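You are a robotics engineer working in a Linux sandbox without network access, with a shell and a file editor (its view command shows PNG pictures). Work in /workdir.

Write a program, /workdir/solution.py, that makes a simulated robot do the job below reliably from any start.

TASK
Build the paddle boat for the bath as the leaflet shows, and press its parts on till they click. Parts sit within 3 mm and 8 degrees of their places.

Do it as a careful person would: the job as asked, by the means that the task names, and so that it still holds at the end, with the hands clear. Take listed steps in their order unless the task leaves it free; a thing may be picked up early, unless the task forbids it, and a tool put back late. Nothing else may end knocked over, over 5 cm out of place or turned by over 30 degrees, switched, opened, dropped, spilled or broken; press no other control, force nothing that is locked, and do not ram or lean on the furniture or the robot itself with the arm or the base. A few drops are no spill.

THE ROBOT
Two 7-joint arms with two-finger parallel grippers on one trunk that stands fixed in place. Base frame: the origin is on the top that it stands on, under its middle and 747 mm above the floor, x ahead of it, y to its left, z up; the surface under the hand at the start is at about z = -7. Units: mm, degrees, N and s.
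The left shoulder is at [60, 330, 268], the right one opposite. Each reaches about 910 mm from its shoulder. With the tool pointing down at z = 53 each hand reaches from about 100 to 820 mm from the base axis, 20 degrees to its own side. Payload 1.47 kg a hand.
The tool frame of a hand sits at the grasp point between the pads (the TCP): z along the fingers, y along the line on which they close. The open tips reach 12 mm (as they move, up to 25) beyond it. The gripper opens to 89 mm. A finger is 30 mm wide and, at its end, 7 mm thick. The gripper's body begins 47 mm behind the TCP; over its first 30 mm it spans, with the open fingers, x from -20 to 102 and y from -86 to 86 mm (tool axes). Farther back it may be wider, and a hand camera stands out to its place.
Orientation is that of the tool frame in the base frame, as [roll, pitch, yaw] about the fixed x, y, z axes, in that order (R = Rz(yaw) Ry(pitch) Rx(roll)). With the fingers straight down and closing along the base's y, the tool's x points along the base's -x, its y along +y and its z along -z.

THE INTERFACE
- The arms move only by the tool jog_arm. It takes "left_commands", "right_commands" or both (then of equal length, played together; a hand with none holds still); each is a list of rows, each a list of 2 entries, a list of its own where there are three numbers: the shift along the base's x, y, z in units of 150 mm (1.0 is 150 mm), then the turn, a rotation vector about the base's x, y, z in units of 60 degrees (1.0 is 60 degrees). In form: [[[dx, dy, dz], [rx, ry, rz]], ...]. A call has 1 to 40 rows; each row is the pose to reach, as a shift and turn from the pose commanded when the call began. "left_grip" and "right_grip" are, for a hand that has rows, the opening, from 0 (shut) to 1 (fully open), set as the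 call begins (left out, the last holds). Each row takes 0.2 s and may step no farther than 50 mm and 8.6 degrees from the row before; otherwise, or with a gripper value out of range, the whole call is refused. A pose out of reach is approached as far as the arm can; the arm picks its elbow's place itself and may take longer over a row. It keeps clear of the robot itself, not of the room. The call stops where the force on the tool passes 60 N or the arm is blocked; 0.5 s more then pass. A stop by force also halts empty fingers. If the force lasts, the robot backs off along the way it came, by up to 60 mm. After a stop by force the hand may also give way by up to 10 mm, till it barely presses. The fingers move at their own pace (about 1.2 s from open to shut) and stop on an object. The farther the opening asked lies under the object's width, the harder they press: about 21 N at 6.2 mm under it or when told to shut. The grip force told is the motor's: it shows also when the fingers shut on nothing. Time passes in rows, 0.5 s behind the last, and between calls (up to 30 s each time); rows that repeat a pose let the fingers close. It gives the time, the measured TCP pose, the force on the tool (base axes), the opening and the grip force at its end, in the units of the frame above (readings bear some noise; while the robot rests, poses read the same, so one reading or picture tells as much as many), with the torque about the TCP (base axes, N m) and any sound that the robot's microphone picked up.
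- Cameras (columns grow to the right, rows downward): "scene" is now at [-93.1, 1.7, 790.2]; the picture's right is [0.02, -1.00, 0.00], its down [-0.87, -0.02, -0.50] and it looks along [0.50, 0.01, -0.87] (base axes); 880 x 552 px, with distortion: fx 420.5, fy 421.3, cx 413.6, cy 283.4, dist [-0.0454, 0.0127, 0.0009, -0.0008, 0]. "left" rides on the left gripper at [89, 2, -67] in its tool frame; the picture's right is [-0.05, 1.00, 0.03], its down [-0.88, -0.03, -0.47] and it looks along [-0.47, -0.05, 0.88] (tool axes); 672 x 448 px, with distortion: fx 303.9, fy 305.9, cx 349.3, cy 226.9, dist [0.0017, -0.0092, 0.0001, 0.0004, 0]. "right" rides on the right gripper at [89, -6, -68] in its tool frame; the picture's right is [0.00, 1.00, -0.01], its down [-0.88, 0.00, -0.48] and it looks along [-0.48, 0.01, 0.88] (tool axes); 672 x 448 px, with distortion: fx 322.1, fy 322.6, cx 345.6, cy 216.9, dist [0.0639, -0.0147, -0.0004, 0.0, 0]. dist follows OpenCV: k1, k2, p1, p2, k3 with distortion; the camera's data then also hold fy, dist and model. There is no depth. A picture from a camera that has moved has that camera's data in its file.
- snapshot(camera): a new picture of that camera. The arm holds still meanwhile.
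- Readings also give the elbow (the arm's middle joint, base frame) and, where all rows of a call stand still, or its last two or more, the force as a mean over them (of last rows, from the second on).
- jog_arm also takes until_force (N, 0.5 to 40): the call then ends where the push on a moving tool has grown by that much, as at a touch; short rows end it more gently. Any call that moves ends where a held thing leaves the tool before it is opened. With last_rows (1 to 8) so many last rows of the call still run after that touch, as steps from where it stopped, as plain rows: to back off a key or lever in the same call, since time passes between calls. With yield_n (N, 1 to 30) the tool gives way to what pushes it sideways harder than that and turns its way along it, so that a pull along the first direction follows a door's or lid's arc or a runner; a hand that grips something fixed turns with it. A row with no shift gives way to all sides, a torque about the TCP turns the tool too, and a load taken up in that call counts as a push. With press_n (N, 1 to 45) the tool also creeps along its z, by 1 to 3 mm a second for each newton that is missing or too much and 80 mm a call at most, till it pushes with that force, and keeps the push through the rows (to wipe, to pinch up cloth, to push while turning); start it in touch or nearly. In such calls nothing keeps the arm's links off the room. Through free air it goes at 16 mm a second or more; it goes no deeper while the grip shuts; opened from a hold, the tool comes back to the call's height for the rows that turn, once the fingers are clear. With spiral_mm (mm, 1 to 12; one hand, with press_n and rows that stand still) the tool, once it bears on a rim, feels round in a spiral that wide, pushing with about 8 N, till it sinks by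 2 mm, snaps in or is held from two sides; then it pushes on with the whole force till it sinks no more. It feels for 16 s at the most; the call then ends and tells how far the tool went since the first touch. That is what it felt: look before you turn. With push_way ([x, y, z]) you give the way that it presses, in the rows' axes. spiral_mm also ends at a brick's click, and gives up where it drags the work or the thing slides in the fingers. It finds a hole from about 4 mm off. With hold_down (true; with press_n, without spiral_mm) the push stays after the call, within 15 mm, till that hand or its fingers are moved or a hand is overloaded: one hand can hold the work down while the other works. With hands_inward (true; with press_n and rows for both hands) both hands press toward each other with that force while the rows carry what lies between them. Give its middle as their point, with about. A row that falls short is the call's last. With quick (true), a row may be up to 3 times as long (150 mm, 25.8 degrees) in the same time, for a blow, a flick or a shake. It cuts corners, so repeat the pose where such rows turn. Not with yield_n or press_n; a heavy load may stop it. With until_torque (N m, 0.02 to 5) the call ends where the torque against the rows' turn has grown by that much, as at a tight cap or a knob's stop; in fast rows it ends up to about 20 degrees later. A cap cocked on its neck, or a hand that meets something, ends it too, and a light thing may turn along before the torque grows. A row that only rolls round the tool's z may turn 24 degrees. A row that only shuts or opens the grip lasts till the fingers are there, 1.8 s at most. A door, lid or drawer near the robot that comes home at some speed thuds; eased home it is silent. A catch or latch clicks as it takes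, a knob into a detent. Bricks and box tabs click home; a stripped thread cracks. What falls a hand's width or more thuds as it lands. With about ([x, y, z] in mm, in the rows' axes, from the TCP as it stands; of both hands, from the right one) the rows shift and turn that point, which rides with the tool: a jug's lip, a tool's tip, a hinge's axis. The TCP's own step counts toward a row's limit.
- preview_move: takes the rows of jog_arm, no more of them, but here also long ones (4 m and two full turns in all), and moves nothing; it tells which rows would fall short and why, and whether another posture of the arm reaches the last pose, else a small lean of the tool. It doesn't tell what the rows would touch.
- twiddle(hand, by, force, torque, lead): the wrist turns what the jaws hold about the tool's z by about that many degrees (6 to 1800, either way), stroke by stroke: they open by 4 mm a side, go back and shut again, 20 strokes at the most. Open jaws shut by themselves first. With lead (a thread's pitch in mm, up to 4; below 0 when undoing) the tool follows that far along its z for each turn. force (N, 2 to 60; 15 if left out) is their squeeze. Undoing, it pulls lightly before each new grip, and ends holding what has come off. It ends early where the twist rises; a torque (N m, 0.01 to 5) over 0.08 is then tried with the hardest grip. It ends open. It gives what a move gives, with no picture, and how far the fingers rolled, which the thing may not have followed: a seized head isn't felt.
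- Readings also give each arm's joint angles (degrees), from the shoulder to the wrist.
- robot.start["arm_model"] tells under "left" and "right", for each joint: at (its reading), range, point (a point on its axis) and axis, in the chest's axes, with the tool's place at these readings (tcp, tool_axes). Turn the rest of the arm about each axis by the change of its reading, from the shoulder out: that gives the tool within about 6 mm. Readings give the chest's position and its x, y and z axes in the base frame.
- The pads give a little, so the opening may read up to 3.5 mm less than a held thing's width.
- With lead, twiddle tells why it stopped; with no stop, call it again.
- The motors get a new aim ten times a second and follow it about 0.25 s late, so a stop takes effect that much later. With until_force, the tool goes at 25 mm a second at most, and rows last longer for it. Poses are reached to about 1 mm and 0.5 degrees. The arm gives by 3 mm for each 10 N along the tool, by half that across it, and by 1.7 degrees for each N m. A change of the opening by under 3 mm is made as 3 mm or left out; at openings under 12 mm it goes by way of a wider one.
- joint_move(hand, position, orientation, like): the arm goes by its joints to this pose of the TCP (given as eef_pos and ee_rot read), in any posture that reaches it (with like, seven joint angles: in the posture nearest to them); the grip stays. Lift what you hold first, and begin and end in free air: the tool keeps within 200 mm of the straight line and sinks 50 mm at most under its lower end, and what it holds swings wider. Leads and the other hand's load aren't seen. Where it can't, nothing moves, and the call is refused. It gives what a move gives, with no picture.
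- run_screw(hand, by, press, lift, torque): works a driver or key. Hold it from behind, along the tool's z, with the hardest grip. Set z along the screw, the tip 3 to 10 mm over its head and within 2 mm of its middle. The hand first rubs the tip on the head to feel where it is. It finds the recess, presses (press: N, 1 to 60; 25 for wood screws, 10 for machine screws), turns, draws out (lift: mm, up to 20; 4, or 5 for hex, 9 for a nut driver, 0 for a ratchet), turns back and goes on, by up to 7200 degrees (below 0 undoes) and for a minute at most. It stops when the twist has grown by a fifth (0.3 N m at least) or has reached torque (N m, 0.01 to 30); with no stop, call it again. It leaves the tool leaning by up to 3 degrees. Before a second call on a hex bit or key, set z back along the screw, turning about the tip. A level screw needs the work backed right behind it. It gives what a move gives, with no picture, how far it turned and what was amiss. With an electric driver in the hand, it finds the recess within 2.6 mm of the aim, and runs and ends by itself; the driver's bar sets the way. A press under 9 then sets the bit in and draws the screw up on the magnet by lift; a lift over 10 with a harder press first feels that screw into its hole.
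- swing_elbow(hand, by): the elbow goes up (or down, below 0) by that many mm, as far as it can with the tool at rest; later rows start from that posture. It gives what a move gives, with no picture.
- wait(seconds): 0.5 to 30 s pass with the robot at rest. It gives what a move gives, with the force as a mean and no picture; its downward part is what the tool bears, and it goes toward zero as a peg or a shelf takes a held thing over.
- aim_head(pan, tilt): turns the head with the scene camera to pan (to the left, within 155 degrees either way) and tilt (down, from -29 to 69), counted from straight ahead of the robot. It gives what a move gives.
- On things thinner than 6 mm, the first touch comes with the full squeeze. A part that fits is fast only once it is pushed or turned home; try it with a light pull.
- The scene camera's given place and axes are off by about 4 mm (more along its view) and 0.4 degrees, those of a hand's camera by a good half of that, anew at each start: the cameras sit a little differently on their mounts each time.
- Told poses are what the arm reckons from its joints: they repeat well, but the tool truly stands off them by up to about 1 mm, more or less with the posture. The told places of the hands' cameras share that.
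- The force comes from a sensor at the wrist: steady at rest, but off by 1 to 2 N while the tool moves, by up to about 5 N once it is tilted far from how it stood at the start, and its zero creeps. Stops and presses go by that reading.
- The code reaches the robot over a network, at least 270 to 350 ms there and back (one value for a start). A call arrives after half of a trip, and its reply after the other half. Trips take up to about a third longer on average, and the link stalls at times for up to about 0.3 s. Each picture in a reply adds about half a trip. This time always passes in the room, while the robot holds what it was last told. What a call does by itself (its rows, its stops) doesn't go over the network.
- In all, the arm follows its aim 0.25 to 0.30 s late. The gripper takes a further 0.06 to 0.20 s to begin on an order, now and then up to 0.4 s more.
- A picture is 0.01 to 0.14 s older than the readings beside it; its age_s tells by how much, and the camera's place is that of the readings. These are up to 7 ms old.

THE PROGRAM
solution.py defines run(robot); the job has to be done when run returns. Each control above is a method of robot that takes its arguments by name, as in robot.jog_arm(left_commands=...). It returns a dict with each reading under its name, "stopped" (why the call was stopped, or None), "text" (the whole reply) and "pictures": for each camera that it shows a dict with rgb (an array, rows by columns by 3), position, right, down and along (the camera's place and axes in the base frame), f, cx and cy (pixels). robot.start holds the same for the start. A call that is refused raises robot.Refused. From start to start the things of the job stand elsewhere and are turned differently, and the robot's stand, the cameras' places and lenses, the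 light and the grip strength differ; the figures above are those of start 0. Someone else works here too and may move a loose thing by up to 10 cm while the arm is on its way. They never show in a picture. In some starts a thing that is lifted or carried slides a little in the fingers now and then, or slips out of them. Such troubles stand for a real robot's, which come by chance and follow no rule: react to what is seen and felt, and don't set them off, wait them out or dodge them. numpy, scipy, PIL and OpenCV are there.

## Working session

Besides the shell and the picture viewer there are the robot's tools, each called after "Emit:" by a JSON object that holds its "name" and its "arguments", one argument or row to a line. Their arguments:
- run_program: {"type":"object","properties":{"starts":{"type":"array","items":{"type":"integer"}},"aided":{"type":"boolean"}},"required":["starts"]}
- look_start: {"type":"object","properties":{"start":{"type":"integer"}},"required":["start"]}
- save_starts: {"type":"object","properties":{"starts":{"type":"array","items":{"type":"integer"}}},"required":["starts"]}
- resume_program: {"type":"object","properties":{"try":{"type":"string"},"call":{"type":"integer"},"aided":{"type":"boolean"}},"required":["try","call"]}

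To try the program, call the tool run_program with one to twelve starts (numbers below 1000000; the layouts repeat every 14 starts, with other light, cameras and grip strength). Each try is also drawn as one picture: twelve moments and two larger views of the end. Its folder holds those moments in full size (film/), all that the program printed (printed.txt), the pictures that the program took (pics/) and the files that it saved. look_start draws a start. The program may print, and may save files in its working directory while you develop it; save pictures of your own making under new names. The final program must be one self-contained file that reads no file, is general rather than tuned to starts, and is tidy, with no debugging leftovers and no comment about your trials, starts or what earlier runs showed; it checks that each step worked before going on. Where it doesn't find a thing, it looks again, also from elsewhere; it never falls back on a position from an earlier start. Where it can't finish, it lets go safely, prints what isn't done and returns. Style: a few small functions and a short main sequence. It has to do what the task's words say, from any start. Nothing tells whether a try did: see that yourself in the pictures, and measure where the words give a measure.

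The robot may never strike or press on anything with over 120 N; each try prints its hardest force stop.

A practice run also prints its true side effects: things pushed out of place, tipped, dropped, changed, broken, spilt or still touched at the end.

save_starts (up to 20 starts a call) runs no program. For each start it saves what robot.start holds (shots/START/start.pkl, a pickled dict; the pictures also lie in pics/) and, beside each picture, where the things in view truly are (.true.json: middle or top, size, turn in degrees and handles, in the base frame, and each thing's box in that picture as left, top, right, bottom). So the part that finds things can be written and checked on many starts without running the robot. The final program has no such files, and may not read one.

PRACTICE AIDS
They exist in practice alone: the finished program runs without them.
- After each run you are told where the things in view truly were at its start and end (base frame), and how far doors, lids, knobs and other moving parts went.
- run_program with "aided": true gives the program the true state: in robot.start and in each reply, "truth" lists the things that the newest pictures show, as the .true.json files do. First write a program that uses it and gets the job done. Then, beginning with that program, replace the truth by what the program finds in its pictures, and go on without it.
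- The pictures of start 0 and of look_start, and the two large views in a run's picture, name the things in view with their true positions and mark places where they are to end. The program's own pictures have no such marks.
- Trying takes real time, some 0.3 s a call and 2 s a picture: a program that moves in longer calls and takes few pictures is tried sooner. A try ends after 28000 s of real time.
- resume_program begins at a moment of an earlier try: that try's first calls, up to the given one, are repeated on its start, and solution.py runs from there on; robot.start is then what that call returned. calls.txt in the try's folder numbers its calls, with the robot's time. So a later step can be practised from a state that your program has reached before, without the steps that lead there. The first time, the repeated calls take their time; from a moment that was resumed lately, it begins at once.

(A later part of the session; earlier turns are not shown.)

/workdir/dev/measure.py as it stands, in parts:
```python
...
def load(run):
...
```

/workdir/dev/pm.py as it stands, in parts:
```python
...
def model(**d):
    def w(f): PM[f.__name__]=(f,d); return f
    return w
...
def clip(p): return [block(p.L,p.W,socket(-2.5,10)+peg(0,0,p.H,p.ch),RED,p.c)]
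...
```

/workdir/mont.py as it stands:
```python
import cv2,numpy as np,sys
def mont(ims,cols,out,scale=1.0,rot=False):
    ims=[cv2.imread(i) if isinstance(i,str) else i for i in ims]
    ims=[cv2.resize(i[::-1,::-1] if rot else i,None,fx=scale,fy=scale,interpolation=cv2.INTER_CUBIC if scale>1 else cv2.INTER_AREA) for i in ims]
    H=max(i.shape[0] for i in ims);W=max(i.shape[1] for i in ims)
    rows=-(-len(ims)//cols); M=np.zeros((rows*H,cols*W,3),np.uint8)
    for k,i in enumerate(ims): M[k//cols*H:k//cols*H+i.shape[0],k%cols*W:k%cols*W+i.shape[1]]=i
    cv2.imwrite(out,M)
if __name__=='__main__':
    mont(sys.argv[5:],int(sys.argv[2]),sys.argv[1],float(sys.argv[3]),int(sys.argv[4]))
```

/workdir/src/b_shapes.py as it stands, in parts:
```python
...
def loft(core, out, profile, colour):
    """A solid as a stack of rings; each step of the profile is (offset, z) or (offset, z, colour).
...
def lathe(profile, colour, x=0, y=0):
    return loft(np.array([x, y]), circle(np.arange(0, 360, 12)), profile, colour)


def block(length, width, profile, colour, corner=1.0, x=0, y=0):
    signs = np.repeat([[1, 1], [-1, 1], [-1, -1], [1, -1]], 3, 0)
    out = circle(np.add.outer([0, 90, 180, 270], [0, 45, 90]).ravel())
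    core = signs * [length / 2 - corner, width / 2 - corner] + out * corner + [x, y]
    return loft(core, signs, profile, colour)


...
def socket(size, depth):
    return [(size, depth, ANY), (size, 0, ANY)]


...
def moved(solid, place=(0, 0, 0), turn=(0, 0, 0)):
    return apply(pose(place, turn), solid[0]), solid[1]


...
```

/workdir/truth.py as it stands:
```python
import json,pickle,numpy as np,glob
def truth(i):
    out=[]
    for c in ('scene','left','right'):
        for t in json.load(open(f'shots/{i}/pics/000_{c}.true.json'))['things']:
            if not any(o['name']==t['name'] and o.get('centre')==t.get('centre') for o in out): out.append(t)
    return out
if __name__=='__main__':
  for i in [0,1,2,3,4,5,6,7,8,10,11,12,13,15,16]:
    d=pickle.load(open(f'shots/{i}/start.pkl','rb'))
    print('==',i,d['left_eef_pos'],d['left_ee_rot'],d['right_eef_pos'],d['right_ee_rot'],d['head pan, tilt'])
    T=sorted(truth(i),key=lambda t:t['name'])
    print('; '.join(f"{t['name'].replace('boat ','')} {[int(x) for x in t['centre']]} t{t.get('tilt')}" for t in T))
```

```bash
cd /workdir && cat dev/base0.py dev/e3.py dev/e4.py dev/t5.py; ls runs runs/*; python3 truth.py
```

```text
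import numpy as np, cv2, pickle, json
from scipy.spatial.transform import Rotation as Rot
def unit(v): v=np.asarray(v,float); return v/np.linalg.norm(v)
class R0:
    def __init__(s,robot):
        s.r=robot; s.s=robot.start
        s.cam={}; s.log=[]
        for h in('left','right'):
            if h in robot.start['pictures']: s.calib(h,robot.start)
    def calib(s,h,rep):
            c=rep['pictures'][h]; p,R=s.pose(h)
            s.cam[h]=(R.T@(c['position']-p),R.T@np.c_[c['right'],c['down'],c['along']])
    def pose(s,h):
        return np.array(s.s[h+'_eef_pos'],float),Rot.from_euler('xyz',s.s[h+'_ee_rot'],degrees=True).as_matrix()
    def rows(s,h,p,R,step=40,turn=8):
        p0,R0_=s.pose(h); d=np.asarray(p,float)-p0; w=np.degrees(Rot.from_matrix(R@R0_.T).as_rotvec())
        n=int(max(1,np.ceil(np.linalg.norm(d)/step),np.ceil(np.linalg.norm(w)/turn)))
        return [[list(d*k/n/150),list(w*k/n/60)] for k in range(1,n+1)]
    def go(s,h,p,R=None,step=40,grip=None,**kw):
        if R is None: R=s.pose(h)[1]
        a={h+'_commands':s.rows(h,p,R,step)}
        if grip is not None: a[h+'_grip']=grip
        s.s=s.r.jog_arm(**a,**kw)
        q,Q=s.pose(h)
        print('go',h,np.round(p,1),'err',np.round(q-p,1),round(np.degrees(Rot.from_matrix(Q@R.T).magnitude()),1),s.s['stopped'],s.s[h+'_joint angles'],'t',s.s['t'],list(s.s['pictures']))
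        return s.s
    def snap(s,h):
        o=s.r.snapshot(camera=h); s.log.append((h,o,s.s)); pickle.dump(s.log,open('snaps.pkl','wb')); return o
    def look_pose(s,h,target,d,dist,right):
        d=unit(d); r=unit(right-np.dot(right,d)*d); C=np.c_[r,np.cross(d,r),d]
        cp,cR=s.cam[h]; U,_,V=np.linalg.svd(C@cR.T); R=U@V
        return np.asarray(target)-d*dist-R@cp,R
def down(yaw): return Rot.from_euler('xyz',[180,0,180+yaw],degrees=True).as_matrix()
def show(o,h,tag):
    print(tag,'|',o['t'],o[h+'_eef_pos'],'F',o[h+'_wrist_force'],'w',o[h+'_gripper_width'],o[h+'_grip_force'],o['stopped'],{k:v for k,v in o.items() if not k.startswith(('left_','right_','chest','head','t','pictures','stopped','left joints','right joints'))})
def run(robot):
    b=R0(robot); T={t['name']:t for t in robot.start['truth']}
    H=T['boat hull']; s=H['size'][0]/252.3; z0=H['foot_top_z'][0]; a=np.radians(H['yaw']); u=np.array([np.cos(a),np.sin(a),0]); o=np.array([*H['centre'][:2],z0])
    h='right'
    def act(tag,**k):
        k.setdefault(h+'_commands',[[[0,0,0],[0,0,0]]]); b.s=robot.jog_arm(**k); show(b.s,h,tag)
    tip=lambda w: np.sqrt(55**2-(w/2-9)**2)-30
    b.s=robot.joint_move(hand='right',position=[400,-200,200],orientation=[180,0,30],like=[20,0,0,120,0,60,0]); print(b.s['text'])
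    print(robot.preview_move(right_commands=[[[1,0,0],[0,0,0]],[[4,0,0],[0,0,0]],[[-2,-0.8,-1],[0,0,0]]]))
    print(robot.preview_move(right_commands=[[[1,0,0],[0,0,0]]]))
    for name,wid,ht,seat,dep,yo in(('ballast block',24.5,31,14,10,0),('boat cabin',53,40,34,22,0)):
        t=T[name]; c=np.array(t['centre']); c[2]=t['foot_top_z'][0]; yaw=t['yaw']; flip=0
        if np.cos(np.radians(yaw-30))>0: flip=180
        up=ht*s-dep+tip(wid*s)
        b.go(h,c+[0,0,130],down(yaw+flip),grip=(wid*s+20)/89); b.go(h,c+[0,0,up],step=20)
        act('shut',right_grip=0); b.go(h,c+[0,0,130]); b.snap(h)
        if name=='ballast block': flip=180
        b.go(h,o+[0,0,130],down(H['yaw']+flip)); b.go(h,o+[0,0,up+50*s],step=20); b.snap(h)
        print('seat z',z0+up+seat*s)
        act('touch',right_commands=[[[0,0,-k*5/150],[0,0,0]] for k in range(1,10)],until_force=3)
        if name=='boat cabin':
          for f in (5,10,15,25,35,45): act('press %d'%f,right_commands=[[[0,0,0],[0,0,0]]]*4,press_n=f)
        b.snap(h)
        act('open',right_grip=(wid*s+20)/89); b.go(h,o+[0,0,130]); 
        print([(t['name'],t['centre'],t['yaw'],t['tilt'],t['foot_top_z']) for t in b.snap(h)['truth'] if t['name'] in(name,'boat hull')])
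    # push on a fork
    v=np.cross([0,0,1],u); p=o+s*(-114*u-33*v)
    b.go(h,p+[0,0,130],grip=0); b.go(h,p+[0,0,46*s+30]); 
    for k in range(8): act('fork',right_commands=[[[0,0,-2/150],[0,0,0]]]*3)
    b.go(h,p+[0,0,130],step=10)
    p=o+s*(-58*u); b.go(h,p+[0,0,150],grip=1); b.go(h,o+[0,0,150]);b.go(h,o+[0,0,45*s+22],step=20); act('shut',right_grip=0)
    b.go(h,o+[0,0,140],step=10); act('hang',right_commands=[[[0,0,0],[0,0,0]]]*3); b.snap(h)
    b.go(h,o+[40,-150,140],down(H['yaw']+180-0)); act('down',right_commands=[[[0,0,-k*10/150],[0,0,0]] for k in range(1,10)],until_force=6); act('open',right_grip=1); b.go(h,o+[40,-150,200])
import pickle
def run(robot):
    s=robot.start; C=pose(s['chest position']); C[:3,:3]=np.transpose(s['chest axes']); arms={h:Arm(s['arm_model'][h],C) for h in HANDS}
    st=[s]; log=[]; rng=np.random.default_rng(1)
    def jm(h,T,q):
        q0=np.array(st[0][h+'_joint angles']); t0=st[0]['t']
        try: st[0]=robot.joint_move(hand=h,position=T[:3,3].tolist(),orientation=Rotation.from_matrix(T[:3,:3]).as_euler('xyz',degrees=True).tolist(),like=list(map(float,q)))
        except robot.Refused as e: print('refused',e,T[:3,3],q); return False
        print(h,'dq %.0f dt %.1f'%(np.abs(q-q0).max(),st[0]['t']-t0),np.round(st[0][h+'_joint angles']-q),np.round(st[0][h+'_eef_pos']-T[:3,3],1),st[0]['stopped']); return True
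    def snap(h,tag): log.append((h,robot.snapshot(camera=h),st[0],tag))
    def park(h):
        q=np.array([-45,-20,0,110,0,90,0.]); jm(h,arms[h].forward(q)[0][0],q)
    def views(h,c,n,dist,tag,zmin):
        Ts=np.array([pose(c)@yawed(y)@pose(turn=(0,-t,0))@pose(turn=(180,0,0))@pose([0,0,-dist]) for y in range(0,360,15) for t in(-20,0,20)])
        q,m=arms[h].solve(Ts); ok=np.flatnonzero((m<0.5)&(np.abs(q[:,6])<160)&(q[:,3]>40)&(Ts[:,2,3]>zmin))
        if len(ok)<3: return
        ok=ok[np.argsort(q[ok,6])]
        for i in ok[np.linspace(0,len(ok)-1,n).astype(int)]:
            if jm(h,Ts[i],q[i]): snap(h,tag)
    T=s['truth']; H=[t for t in T if 'hull' in t['name']][0]
    park('right')
    for h in HANDS:
        park(h)
        Tt=pose(np.r_[H['centre'][:2],330])@pose(turn=(180,0,0)); jm(h,Tt,arms[h].solve(Tt[None])[0][0])
        views(h,H['centre'],9,100,'boat hull',90)
        for g in(0.7,0.35,0.0,1):
            st[0]=robot.jog_arm(**{h+'_commands':[[[0,0,0],[0,0,0]]],h+'_grip':g}); snap(h,'grip')
        jm(h,Tt,arms[h].solve(Tt[None])[0][0])
        if h=='left': park(h)
    for t in T:
        if any(k in t['name'] for k in('hull','paj','leaf','board')): continue
        views('right',t['centre'],3,75,t['name'],78)
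    pickle.dump(log,open('snaps.pkl','wb'))
exec(open('/workdir/dev/measure.py').read())
from truth import truth
D={8:(load('005_start8'),270/252.3),2:(load('008_start2'),236.3/252.3)}
S=lambda s:np.diag([s,s,s,1])
only=sys.argv[1:]
FIX=dict(hull=('W','pt'),ballast=('H',),cabin=('st',),wheel=(),ring=(),clip=('H',),vent=('H',),wheelhouse=('bt',),stack=('H',),roof=('H',),crown=('H',),duck=('H',),mast=('H',),flag=('H',))
ims=[]
for full,name in NAMES.items():
    if only and name not in only: continue
    f,d=PM[name]; sh=Shape(f(NS(**d))); sets=[]
    for i,(V,s) in D.items():
        for t in truth(i):
            if t['name']!=full: continue
            c=np.array(t['centre']); vs=[v for v in V if v.shows(v.project(c)[0]) and np.linalg.norm(v.eye-c)<(300 if name=='hull' else 235)]
            vs=sorted(vs,key=lambda v:np.linalg.norm(v.eye-c))[:20 if name=='hull' else 8]
            if len(vs)<2: continue
            if t['tilt']<30: C=[yawed(t['yaw'])@pose(turn=(0,a,0)) for a in (range(0,60,10) if name=='wheel' else [0])]
            else: C=[yawed(t['yaw']+k)@pose(turn=(0,t['tilt'],0))@yawed(r) for k in (0,90,180,270) for r in(range(0,360,30) if name in('duck','flag') else [0])]
            R=[fit(vs[:3],sh,pose(c)@R@S(s)@pose(-sh.middle),[1.5,1.5,1.5,4,4,4,0]) for R in C]; A,q=max(R,key=lambda r:r[1])
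            sets.append([vs,A@S(1/s),s]); sets[-1][0][0].c=c
    cs=[s[0][0].c for s in sets]
    d,sh,shift=shapefit(name,sets,iters=(5,4,3,2,2,2),sig=2,fixed=FIX[name],camsig=0.5)
    print('     centre err',[(apply(s[1]@S(s[2]),sh.middle)-c).round(1).tolist() for s,c in zip(sets,cs)],'view shift sd',shift.std(0))
    k=0
    for s in sets[:1]+sets[-1:]:
        k=sum(len(x[0]) for x in sets[:[x is s for x in sets].index(True)])
        ims.append(draw(s[0][1],sh,pose(shift[k+1])@s[1]@S(s[2]),280))
mont(ims,7,'/workdir/v/a.png')
runs:
002_start15
003_start15
004_start15
005_start8
007_start12
008_start2
008_start20

runs/002_start15:
pics

runs/003_start15:
calls.txt
film
film.png
pics
printed.txt
solution.py

runs/004_start15:
calls.txt
film
film.png
pics
printed.txt
snaps.pkl
solution.py

runs/005_start8:
calls.txt
film
film.png
pics
printed.txt
snaps.pkl
solution.py

runs/007_start12:
calls.txt
film
film.png
pics
printed.txt
snaps.pkl
solution.py

runs/008_start2:
calls.txt
film
film.png
pics
printed.txt
snaps.pkl
solution.py

runs/008_start20:
calls.txt
film
film.png
pics
printed.txt
snaps.pkl
solution.py
== 0 [414.4, 205.8, 293.8] [179.9, -0.1, -180.0] [442.3, -134.9, 293.8] [180.0, 0.0, 180.0] [1.4, 60.3]
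axle clip [682, 171, 8] t0; axle clip [727, -9, 8] t0; ballast block [341, 202, 16] t0; cabin [440, -142, 14] t0; flag [614, 135, 8] t90; hull [538, 41, 24] t0; mast [761, 237, 8] t95; deck vent [857, 8, 10] t79; deck vent [694, 100, 11] t83; duck captain [699, 227, 12] t98; life ring [348, 84, 6] t0; paddle wheel [956, 172, 23] t180; smokestack [184, 64, 12] t90; smokestack crown [288, 107, 8] t0; wheelhouse [87, 63, 10] t0; wheelhouse roof [304, -184, 1] t0
== 1 [344.7, 519.2, 349.7] [180.0, -0.1, 179.9] [389.0, 45.0, 299.2] [-180.0, 0.1, 179.9] [37.7, 52.7]
axle clip [396, 168, 14] t0; axle clip [353, 55, 14] t0; ballast block [239, 519, 16] t0; cabin [499, 465, 27] t0; flag [440, -55, 14] t90; hull [283, 321, 31] t0; mast [528, 182, 15] t95; deck vent [357, 141, 17] t83; deck vent [202, 100, 14] t69; duck captain [430, 27, 19] t98; life ring [476, 353, 12] t0; paddle wheel [506, 96, 35] t0; smokestack [373, 608, 19] t90; smokestack crown [341, 462, 14] t0; wheelhouse [597, 613, 20] t12; wheelhouse roof [259, 593, 7] t0
== 2 [433.5, 160.9, 285.2] [180.0, 0.0, 180.0] [550.1, -330.3, 216.5] [-180.0, 0.1, 179.9] [1.0, 54.9]
axle clip [835, -64, 12] t0; axle clip [716, -128, 12] t0; ballast block [467, 23, 20] t0; cabin [330, 20, 24] t0; flag [685, 36, 12] t90; hull [530, -60, 27] t0; mast [600, 11, 13] t95; deck vent [661, 106, 15] t83; deck vent [820, 83, 15] t83; duck captain [561, -197, 10] t100; life ring [362, -120, 11] t0; paddle wheel [756, -44, 31] t0; smokestack [257, 0, 16] t90; smokestack crown [404, -142, 12] t0; wheelhouse [219, 101, 20] t0; wheelhouse roof [247, -124, 12] t0
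== 3 [186.5, 710.0, 275.0] [180.0, 0.0, 179.9] [461.6, 32.2, 261.0] [180.0, 0.0, 180.0] [30.9, 56.7]
axle clip [214, 161, 8] t0; axle clip [269, -3, 2] t0; ballast block [191, 428, 16] t0; cabin [446, 416, 20] t0; flag [434, 204, 9] t90; hull [271, 365, 23] t0; mast [402, 8, 6] t102; deck vent [334, 198, 11] t83; deck vent [231, 93, 11] t83; duck captain [319, 292, 12] t98; life ring [479, 574, 7] t0; paddle wheel [377, 138, 28] t0; smokestack [240, 776, 6] t90; smokestack crown [379, 574, 8] t0; wheelhouse [350, 689, 17] t0; wheelhouse roof [484, 668, 8] t0
== 4 [397.9, 383.4, 329.1] [179.9, -0.1, 179.9] [390.5, -33.7, 318.8] [180.0, 0.1, 179.9] [7.3, 61.0]
axle clip [680, 250, 7] t0; axle clip [525, 252, 7] t0; ballast block [328, -59, 15] t0; cabin [220, 93, 20] t0; flag [379, 262, 7] t90; hull [468, 46, 23] t0; mast [610, 160, 8] t95; deck vent [406, 129, 10] t83; deck vent [623, 251, 10] t83; duck captain [722, 248, 11] t98; life ring [117, 160, 5] t0; paddle wheel [670, 40, 28] t0; smokestack [158, 12, 11] t90; smokestack crown [329, 102, 7] t0; wheelhouse [70, -131, 9] t0; wheelhouse roof [336, 192, 6] t0
== 5 [68.6, 730.3, 348.0] [-180.0, 0.0, 180.0] [390.5, 29.9, 319.9] [-180.0, 0.0, 180.0] [40.9, 59.4]
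axle clip [366, 30, 12] t0; axle clip [183, 70, 12] t0; ballast block [505, 452, 21] t0; cabin [419, 440, 25] t0; flag [196, 367, 13] t90; hull [263, 388, 28] t0; mast [331, 170, 13] t95; deck vent [95, 213, 9] t84; deck vent [402, 313, 15] t83; duck captain [434, 136, 17] t98; life ring [158, 560, 4] t0; paddle wheel [253, 158, 33] t0; smokestack [407, 662, 17] t90; smokestack crown [268, 572, 12] t0; wheelhouse [233, 771, 14] t0; wheelhouse roof [475, 602, 12] t0
== 6 [386.5, 62.0, 306.7] [-180.0, 0.0, 180.0] [366.5, -282.1, 348.4] [180.0, 0.0, -179.9] [-7.5, 57.3]
axle clip [769, -117, 10] t0; axle clip [862, -69, 10] t0; ballast block [297, -147, 18] t0; cabin [400, -282, 16] t0; flag [745, -207, 11] t90; hull [536, -153, 26] t0; mast [555, -226, 11] t95; deck vent [512, -70, 13] t83; deck vent [820, -81, 13] t83; duck captain [609, -1, 14] t98; life ring [433, 27, 9] t0; paddle wheel [663, -104, 30] t0; smokestack [118, -136, 8] t90; smokestack crown [382, -31, 10] t0; wheelhouse [178, -240, 12] t0; wheelhouse roof [189, -6, 6] t7
== 7 [68.3, 730.3, 362.4] [180.0, 0.0, -179.9] [462.6, 21.3, 352.3] [-180.0, 0.0, -180.0] [51.7, 59.4]
axle clip [176, 124, 8] t21; axle clip [190, 281, 10] t0; ballast block [391, 516, 18] t0; cabin [196, 612, 22] t0; flag [428, 257, 10] t90; hull [251, 374, 25] t0; mast [186, 213, 11] t95; deck vent [175, 60, 9] t105; deck vent [374, 237, 13] t83; duck captain [391, 377, 14] t98; life ring [351, 450, 9] t0; paddle wheel [328, 183, 29] t0; smokestack [301, 747, 8] t90; smokestack crown [125, 478, 3] t0; wheelhouse [474, 682, 18] t0; wheelhouse roof [195, 791, 3] t0
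== 8 [376.8, 108.5, 353.0] [180.0, 0.1, -180.0] [354.6, -297.2, 329.9] [180.0, 0.0, 180.0] [-16.9, 53.6]
axle clip [722, -283, 8] t0; axle clip [869, -296, 8] t0; ballast block [394, -205, 17] t0; cabin [423, -137, 22] t0; flag [653, -22, 9] t90; hull [550, -261, 25] t0; mast [843, -174, 9] t95; deck vent [767, -68, 11] t83; deck vent [704, -63, 11] t83; duck captain [647, -86, 13] t98; life ring [281, -99, 7] t0; paddle wheel [725, -170, 30] t0; smokestack [283, 15, 13] t90; smokestack crown [527, 46, 8] t0; wheelhouse [352, 87, 17] t0; wheelhouse roof [508, -42, 8] t0
== 10 [405.7, 451.0, 271.1] [180.0, 0.0, -180.0] [433.7, -330.3, 271.4] [-179.9, 0.1, 179.9] [38.5, 63.7]
axle clip [514, 73, 12] t0; axle clip [227, 86, 12] t0; cabin [471, 429, 24] t0; flag [414, 181, 12] t90; hull [262, 379, 27] t0; mast [397, 112, 12] t95; deck vent [373, -95, 8] t84; deck vent [426, -42, 8] t84; duck captain [347, 168, 16] t98; folded pajama top [560, -319, 29] t0; life ring [506, 573, 10] t0; paddle wheel [208, 176, 28] t9; smokestack [537, 677, 9] t90; smokestack crown [531, 456, 12] t0; wheelhouse [199, 653, 13] t0; wheelhouse roof [298, 606, 11] t0
== 11 [68.7, 730.5, 282.7] [180.0, 0.0, -180.0] [462.8, 14.6, 264.4] [-179.9, -0.1, 179.9] [34.3, 55.2]
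axle clip [166, 343, 14] t0; axle clip [167, 219, 14] t0; ballast block [182, 616, 22] t0; cabin [345, 596, 27] t0; flag [384, 333, 14] t90; hull [247, 390, 30] t0; mast [425, 93, 15] t95; deck vent [417, 142, 17] t83; deck vent [482, 217, 16] t83; duck captain [333, 370, 18] t98; life ring [157, 441, 12] t0; paddle wheel [327, 207, 34] t0; smokestack [360, 727, 18] t90; smokestack crown [450, 433, 14] t0; wheelhouse [282, 705, 23] t0; wheelhouse roof [124, 670, 11] t10
== 12 [335.7, 201.5, 348.3] [180.0, 0.0, -180.0] [368.8, -131.9, 326.7] [-180.0, 0.1, 180.0] [6.3, 57.3]
axle clip [699, 182, 12] t0; axle clip [798, 254, 12] t0; ballast block [342, -157, 13] t0; cabin [406, 159, 25] t0; flag [459, 208, 12] t90; hull [509, 50, 28] t0; mast [784, 83, 12] t95; deck vent [856, 146, 12] t70; deck vent [658, 254, 15] t83; duck captain [744, 288, 16] t98; life ring [434, -72, 10] t0; paddle wheel [716, 37, 32] t0; smokestack [152, -70, 10] t90; smokestack crown [271, 140, 12] t0; wheelhouse [313, -231, 14] t0; wheelhouse roof [168, 94, 11] t0
== 13 [68.9, 730.6, 312.9] [-180.0, 0.0, 179.9] [388.5, 46.8, 282.1] [180.0, 0.0, -179.9] [30.6, 60.9]
axle clip [136, 399, 0] t0; axle clip [299, 80, 7] t0; ballast block [82, 588, 9] t0; cabin [210, 567, 21] t0; flag [418, 353, 8] t90; hull [238, 361, 24] t0; mast [409, 18, 5] t101; deck vent [324, 417, 10] t83; deck vent [446, 259, 10] t83; duck captain [417, 160, 12] t98; life ring [441, 480, 5] t0; paddle wheel [195, 103, 29] t0; smokestack [395, 625, 12] t90; smokestack crown [158, 452, 7] t0; wheelhouse [123, 707, 10] t0; wheelhouse roof [320, 689, 7] t0
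== 15 [447.0, 477.6, 311.3] [-180.0, 0.0, -180.0] [525.8, 10.9, 259.8] [180.0, 0.0, 180.0] [22.9, 56.3]
axle clip [396, 168, 14] t0; axle clip [353, 55, 14] t0; bath board [421, 290, 3] t0; cabin [499, 465, 27] t0; flag [440, -55, 14] t90; hull [283, 321, 31] t0; leaflet [695, 242, 126] t0; mast [528, 182, 15] t95; deck vent [359, 142, 17] t83; deck vent [206, 102, 14] t69; duck captain [430, 27, 19] t98; life ring [476, 353, 12] t0; paddle wheel [506, 96, 35] t0; smokestack [373, 608, 19] t90; smokestack crown [341, 462, 14] t0; wheelhouse [597, 612, 20] t13
== 16 [376.0, 109.2, 305.7] [180.0, 0.0, 180.0] [433.8, -329.7, 305.3] [179.9, 0.0, -180.0] [-1.3, 55.5]
axle clip [835, -64, 12] t0; axle clip [716, -128, 12] t0; ballast block [467, 23, 20] t0; cabin [330, 20, 24] t0; flag [685, 36, 12] t90; hull [530, -60, 27] t0; mast [600, 12, 13] t95; deck vent [661, 104, 15] t83; deck vent [818, 86, 15] t83; duck captain [554, -223, 10] t100; life ring [362, -120, 11] t0; paddle wheel [756, -44, 31] t0; smokestack [257, 0, 16] t90; smokestack crown [404, -142, 12] t0; wheelhouse [219, 101, 20] t0; wheelhouse roof [247, -124, 12] t0
```

View /workdir/start0/pics/000_scene.png

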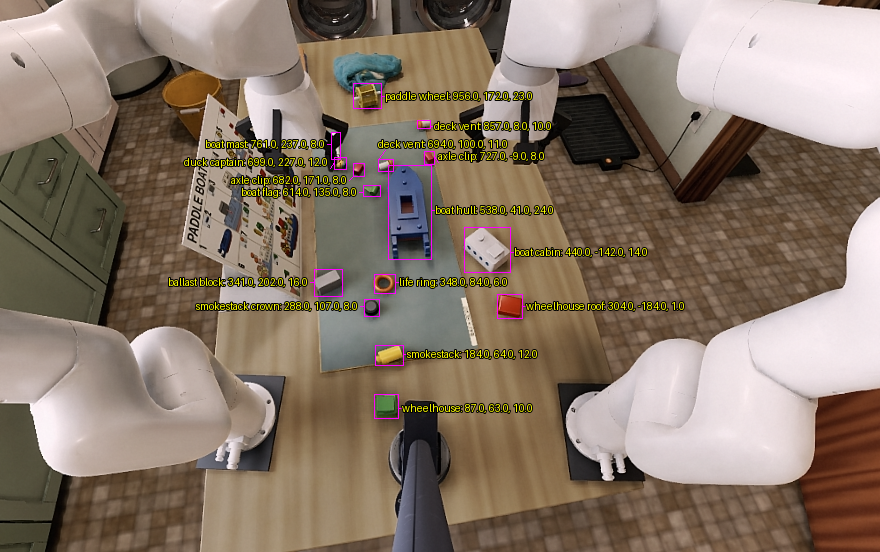

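```bash
cd /workdir && ls runs/004_start15/pics runs/003_start15/pics v pics; python3 - <<'E'
import pickle
s=pickle.load(open('shots/0/start.pkl','rb'))
print(s.keys()); print(s['arm_model']); print({k:v for k,v in s['pictures']['left'].items() if k!='rgb'}); print(s['text'])
E
```

```text
pics:

runs/003_start15/pics:
000_left.json
000_left.png
000_right.json
000_right.png
000_scene.json
000_scene.png
003_left.json
003_left.png

runs/004_start15/pics:
000_left.json
000_left.png
000_right.json
000_right.png
000_scene.json
000_scene.png
003_left.json
003_left.png
006_left.json
006_left.png
009_left.json
009_left.png
011_left.json
011_left.png
013_left.json
013_left.png
016_left.json
016_left.png
018_left.json
018_left.png
020_left.json
020_left.png
023_left.json
023_left.png
025_left.json
025_left.png
027_left.json
027_left.png
030_left.json
030_left.png

v:
a.png
b.png
c.png
d.png
m0.png
m1.png
m2.png
dict_keys(['stopped', 'text', 't', 'left_eef_pos', 'left_ee_rot', 'left_wrist_force', 'left_ft_torque', 'left_gripper_width', 'left_grip_force', 'left_joint angles', 'left_elbow', 'right_eef_pos', 'right_ee_rot', 'right_wrist_force', 'right_ft_torque', 'right_gripper_width', 'right_grip_force', 'right_joint angles', 'right_elbow', 'chest position', 'chest axes', 'head pan, tilt', 'pictures', 'arm_model'])
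{'left': {'at': [55.02, -23.5, -29.96, 125.74, -11.87, 75.36, -149.71], 'range': [[-175.0, 175.0], [-116.0, 118.0], [-175.0, 175.0], [-3.0, 181.0], [-175.0, 175.0], [-95.0, 178.0], [-175.0, 175.0]], 'point': [[60.0, 330.0, 0.0], [60.0, 330.0, 0.0], [-7.0, 425.7, 268.7], [38.4, 406.6, 286.9], [349.3, 243.9, 272.8], [349.3, 243.9, 272.8], [414.7, 205.8, 175.6]], 'axis': [[0.0, 0.0, -1.0], [0.8193, 0.5733, 0.0], [0.2286, -0.3267, -0.9171], [0.4472, 0.872, -0.1992], [-0.8354, 0.4868, 0.2552], [0.5034, 0.8641, -0.0003], [0.0023, -0.001, 1.0]], 'slides': [False, False, False, False, False, False, False], 'tcp': [414.4, 205.9, 25.8], 'tool_axes': [[-1.0, -0.0011, 0.0023], [-0.0011, 1.0, 0.001], [-0.0023, 0.001, -1.0]]}, 'right': {'at': [65.84, -11.93, -35.34, 116.29, -7.13, 73.6, -146.89], 'range': [[-175.0, 175.0], [-116.0, 118.0], [-175.0, 175.0], [-3.0, 181.0], [-175.0, 175.0], [-95.0, 178.0], [-175.0, 175.0]], 'point': [[60.0, -330.0, 0.0], [60.0, -330.0, 0.0], [35.2, -385.3, 286.7], [80.1, -359.5, 295.6], [378.7, -176.2, 272.7], [378.7, -176.2, 272.7], [442.4, -134.6, 175.7]], 'axis': [[0.0, 0.0, 1.0], [-0.9124, 0.4093, 0.0], [-0.0846, -0.1886, 0.9784], [-0.5126, 0.8503, 0.1196], [0.8036, 0.5241, -0.2822], [-0.5462, 0.8377, 0.0004], [-0.0001, 0.0005, -1.0]], 'slides': [False, False, False, False, False, False, False], 'tcp': [442.4, -134.6, 25.9], 'tool_axes': [[-1.0, 0.0, 0.0001], [0.0, 1.0, 0.0005], [-0.0001, 0.0005, -1.0]]}}
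{'position': array([324.6, 206.6, 361. ]), 'right': array([ 0.0469,  0.9985, -0.0309]), 'down': array([ 0.8835, -0.0271,  0.4676]), 'along': array([ 0.466 , -0.0492, -0.8834]), 'f': 303.9, 'cx': 349.3, 'cy': 226.9, 'fy': 305.9, 'dist': array([ 0.0017, -0.0092,  0.0001,  0.0004,  0.    ]), 'model': 'radial', 'age_s': 0.035}
t: 0.0
left_eef_pos: [414.4, 205.8, 293.8]
left_ee_rot: [179.9, -0.1, -180.0]
left_wrist_force: [0.0, 0.0, 0.0]
left_ft_torque: [0.0, 0.0, 0.0]
left_gripper_width: 88.8
left_grip_force: 0.1
left_joint angles: [55.0, -23.5, -30.0, 125.7, -11.9, 75.4, -149.7]
left_elbow: [39.1, 407.0, 555.0]
right_eef_pos: [442.3, -134.9, 293.8]
right_ee_rot: [180.0, 0.0, 180.0]
right_wrist_force: [0.0, 0.0, 0.0]
right_ft_torque: [0.0, 0.0, 0.0]
right_gripper_width: 88.8
right_grip_force: 0.1
right_joint angles: [65.8, -11.9, -35.3, 116.3, -7.1, 73.6, -146.9]
right_elbow: [80.2, -358.9, 564.0]
chest position: [0.1, 0.1, 268.1]
chest axes: [[1.0, -0.0005, 0.0], [0.0005, 1.0, 0.0], [0.0, 0.0, 1.0]]
head pan, tilt: [1.4, 60.3]
```

```bash
cd /workdir && python3 mont.py v/a.png 2 1.4 0 runs/004_start15/pics/003_left.png runs/004_start15/pics/006_left.png runs/004_start15/pics/009_left.png runs/004_start15/pics/011_left.png
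```

```text
(no output)
```

View /workdir/v/a.png

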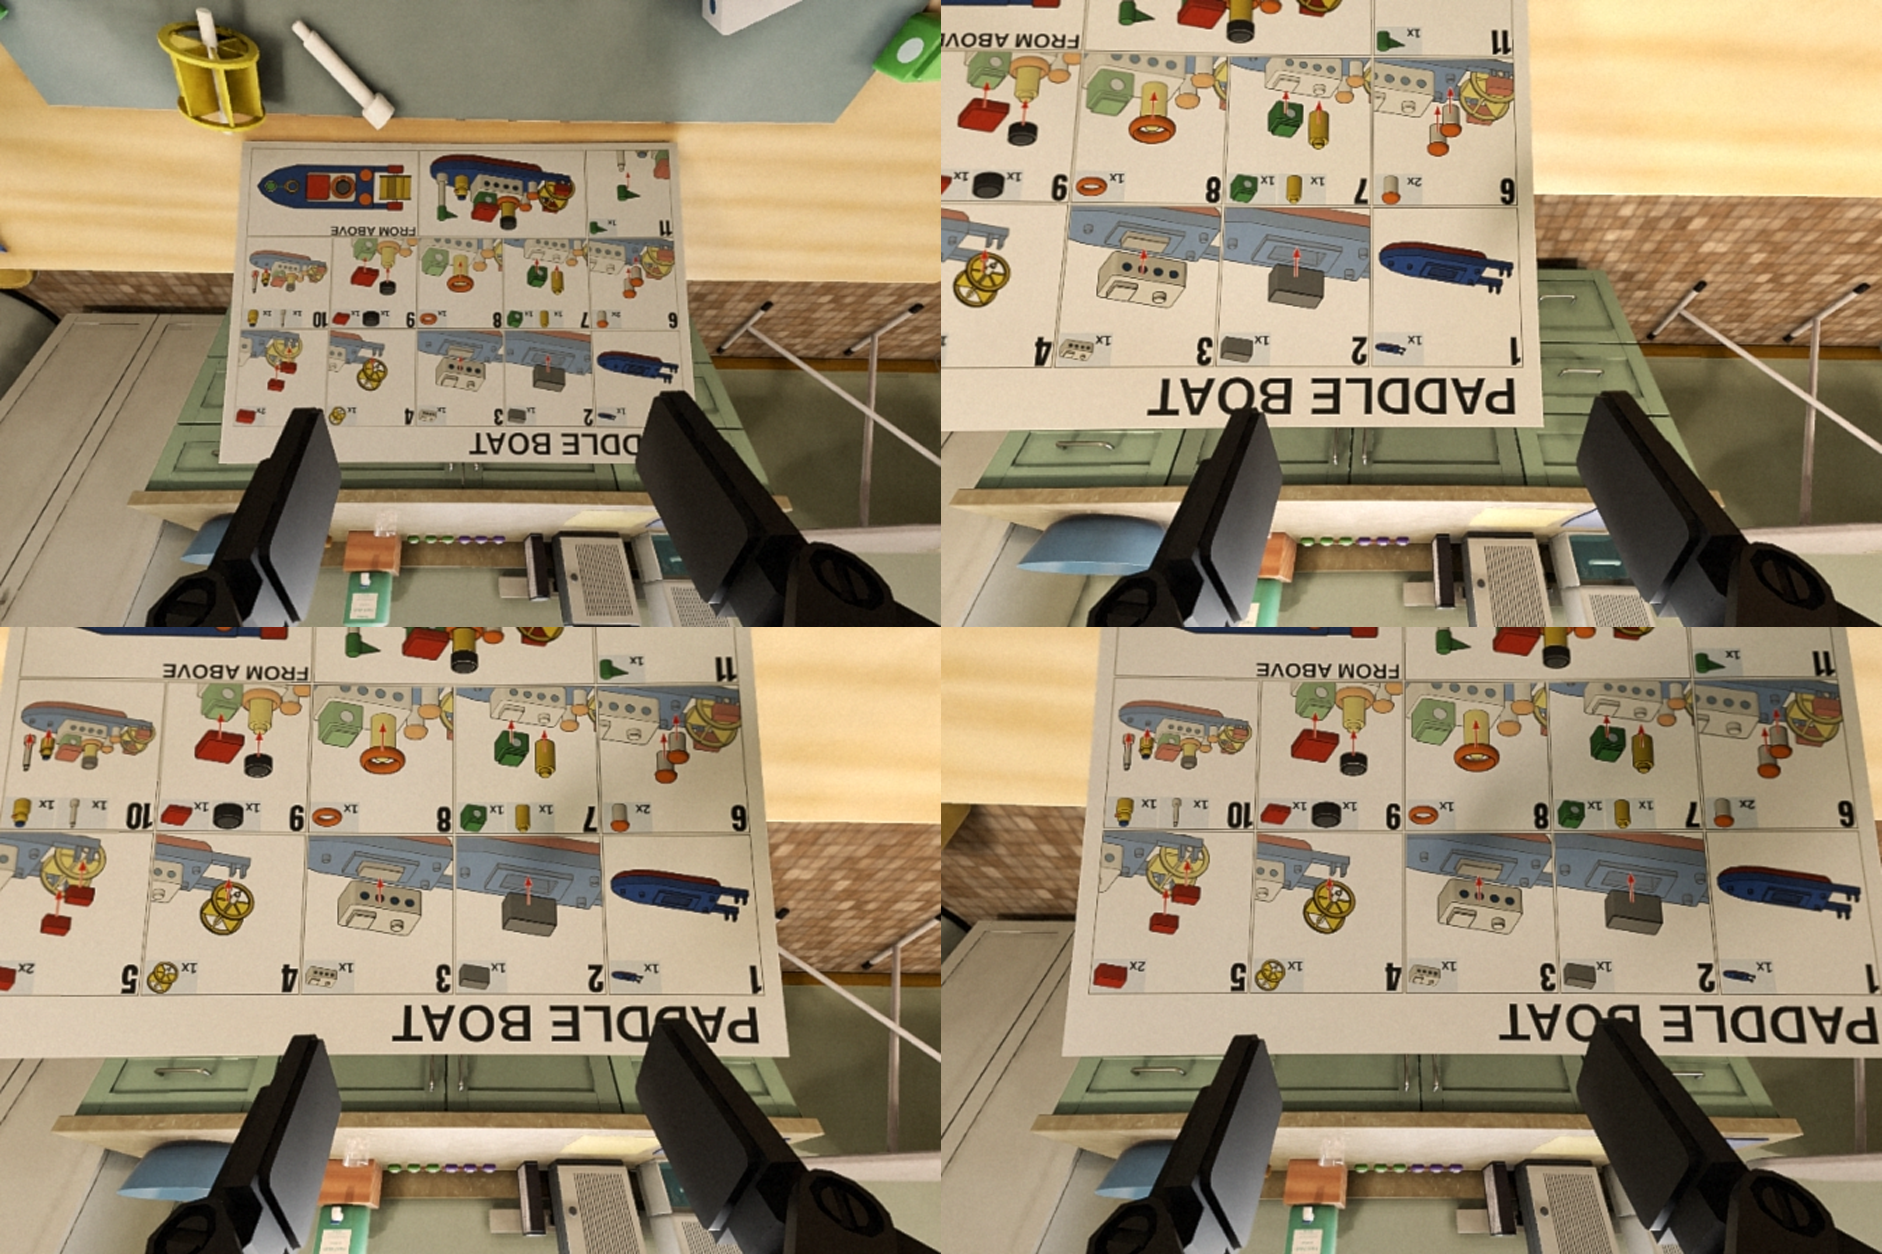

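```bash
cd /workdir
cat > src/c_parts.py <<'E'


# ---------------------------------------------------------------- the kit, at its nominal size

def hull_solids():
    half = [(-75.2, 40), (60, 40), (95, 30), (118, 14.2)]
    deck = np.array([(x, -y) for x, y in half] + [(126.2, 0)] + half[::-1])
    sides = [(-7.6, 0, RED), (0, 18, RED), (0, 35.2), (-0.5, 36)]
    hatch = [(0, z) for z in (36, 40.4, 41.2, 41.2, 39.7, 18)]
    rings, colours = loft(deck, (deck - [4, 0]) / [79, 40], sides + hatch, BLUE)
    limits = np.array([(39, 22.7), (39, 22.7), (38.2, 21.9), (26.3, 14.3)] + [(24.8, 12.8)] * 3)[:, None]
    rings[5:, :, :2] = np.clip(rings[5:, :, :2], -limits, limits)
    studs = [lathe(peg(4.4, 36, 44), BLUE, x, y) for x, y in ((-61.4, 22.1), (-61.4, -22.1), (66.1, 0), (103.3, 0))]
    arms = [block(54.3, 10.7, peg(0, 18.8, 29.9, 0.6), BLUE, 0.7, -99.15, y) for y in (-33.6, 33.6)]
    prongs = [block(5.3, 9, peg(0, 29.9, 46), BLUE, 1, x, y) for x in (-119.9, -105.3) for y in (-33.6, 33.6)]
    return [(rings, colours), *studs, *arms, *prongs]


def wheel_solids():
    rims = [lathe([(22, a), (27.8, a), (27.8, a + 2.6), (22, a + 2.6), (22, a)], YELLOW) for a in (-22, 19.4)]
    paddles = [moved(block(53.2, 2.6, [(0, -20.4), (0, 20.4)], YELLOW, 0.2), turn=(0, 0, a)) for a in (0, 60, 120)]
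    return [moved(s, (0, 0, 27.8), (90, 0, 0)) for s in (*rims, *paddles, lathe([(4.1, -39), (4.1, 39)], WHITE))]


def porthole(radius, x, z, width):
    return moved(lathe([(radius, -width / 2 - 0.1), (radius, width / 2 + 0.1)], ANY), (x, 0, z), (90, 0, 0))


def pennant():
    corners = np.array([(-6, 4.3), (-6, 22.6), (-30.5, 13.9)])
    return moved(loft(corners, 0 * corners, [(0, -0.6), (0, 0.6)], GREEN), turn=(90, 0, 0))


SOLIDS = {
    "hull": hull_solids(),
    "cabin": [block(86, 53, socket(-3.5, 14) + peg(0, 0, 32), WHITE, 5), lathe(peg(6.9, 32, 40), WHITE, -21),
              block(26, 30, peg(0, 32, 39), WHITE, 2, 22), *(porthole(5, x, 18.6, 53) for x in (-27, -9, 9, 27))],
    "wheel": wheel_solids(),
    "wheelhouse": [block(34, 38, socket(-3.5, 7) + peg(0, 0, 26), GREEN, 3.6),
                   block(26, 30, peg(0, 26, 32), GREEN, 2), porthole(7.2, 0, 15.5, 38)],
    "roof": [block(40, 46, socket(-6.5, 7) + [(0, 0), (0, 12.5), (-2.5, 14)], RED, 3)],
    "ballast": [block(48.6, 24.7, [(-1, 0)] + peg(0, 1, 31), GREY, 1.8)],
    "ring": [lathe(arc(17.2, 5.9, 4.5, 5.9, np.arange(0, 361, 20)), ORANGE)],
    "duck": [lathe(socket(4.8, 9) + [(12.5, 0), (12.5, 19), (11, 22.4)], YELLOW),
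             lathe(arc(0, 30.9, 10.6, 10.6, np.arange(-60, 61, 20)), YELLOW), lathe(peg(7.5, 38.4, 44), BLUE),
             lathe(arc(0, 28.9, 5.4, 2.2, np.arange(-75, 76, 30)), ORANGE, 9.7)],
    "stack": [lathe(socket(7.4, 8) + peg(12.1, 0, 40, 0.7) + peg(7.1, 40, 47), YELLOW)],
    "mast": [lathe(socket(5, 9) + peg(10.5, 0, 15.6, 2) + [(6.1, 15.6), (6.1, 69.3)] + peg(4.1, 69.3, 80), WHITE)],
    "vent": [lathe(socket(5.5, 9) + [(8.6, 0), (8.6, 23.6)], WHITE),
             lathe([(11.3, 23.6), (11.3, 28.2), (9.9, 31.2), (4.2, 34)], ORANGE)],
    "crown": [lathe(socket(7.5, 8) + [(14.4, 0), (14.4, 13), (10.1, 15), (1, 15, ANY)], BLACK)],
    "flag": [lathe(socket(4.8, 9) + peg(7.9, 0, 24, 0.7), GREEN), pennant()],
    "clip": [block(27, 16, socket(-3, 8) + peg(0, 0, 15), RED, 1.5)],
}
E
cat >> dev/pm.py <<'E'
@model(L=40,W=46,H=14,c=3,h=12,b=2.5)
def roof(p): return [block(p.L,p.W,socket(-6.5,7)+[(0,0),(0,p.h),(-p.b,p.H,ORANGE),(-p.b-1,p.H)],RED,p.c)]
E
time python3 dev/t5.py roof crown clip mast flag wheel 2>&1 | tail -20
```

```text
wheel rms 0.30 R=28.1, r=22.1, y0=19.4, y1=22.0, ar=4.1, al=38.9, t=2.6, pr=26.6
     centre err [[-0.4, 0.5, -0.9], [0.1, -0.3, 0.3]] view shift sd [0.39 0.33 0.33]
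clip rms 0.23 L=26.6, W=15.7, c=1.5, ch=0.1
     centre err [[-0.6, -0.1, -1.2], [1.1, 0.6, -0.5], [0.7, 0.2, -0.3]] view shift sd [0.19 0.23 0.12]
roof rms 0.31 L=38.7, W=44.6, c=2.8, h=14.2, b=0.1
     centre err [[-1.6, 0.3, -1.7], [0.2, 0.1, -1.4]] view shift sd [0.39 0.29 0.52]
crown rms 0.21 r=14.4, h=14.4, r2=10.1
     centre err [[-1.4, -0.3, 0.5], [0.3, -0.2, -0.3]] view shift sd [0.42 0.3  0.17]
mast rms 0.19 r=10.6, h=15.6, r1=6.1, h1=69.3, r2=4.1, ch=0.8
     centre err [[0.3, 0.3, -1.0], [0.5, 0.1, 0.0]] view shift sd [0.37 0.39 0.29]
flag rms 0.24 r=7.9, z0=4.3, z1=22.6, zt=13.9, L=30.5, t=0.0
     centre err [[-0.4, 1.0, -1.3], [0.4, 0.6, 0.5]] view shift sd [0.22 0.32 0.13]
real	0m6.399s
user	0m8.851s
sys	0m0.784s
```

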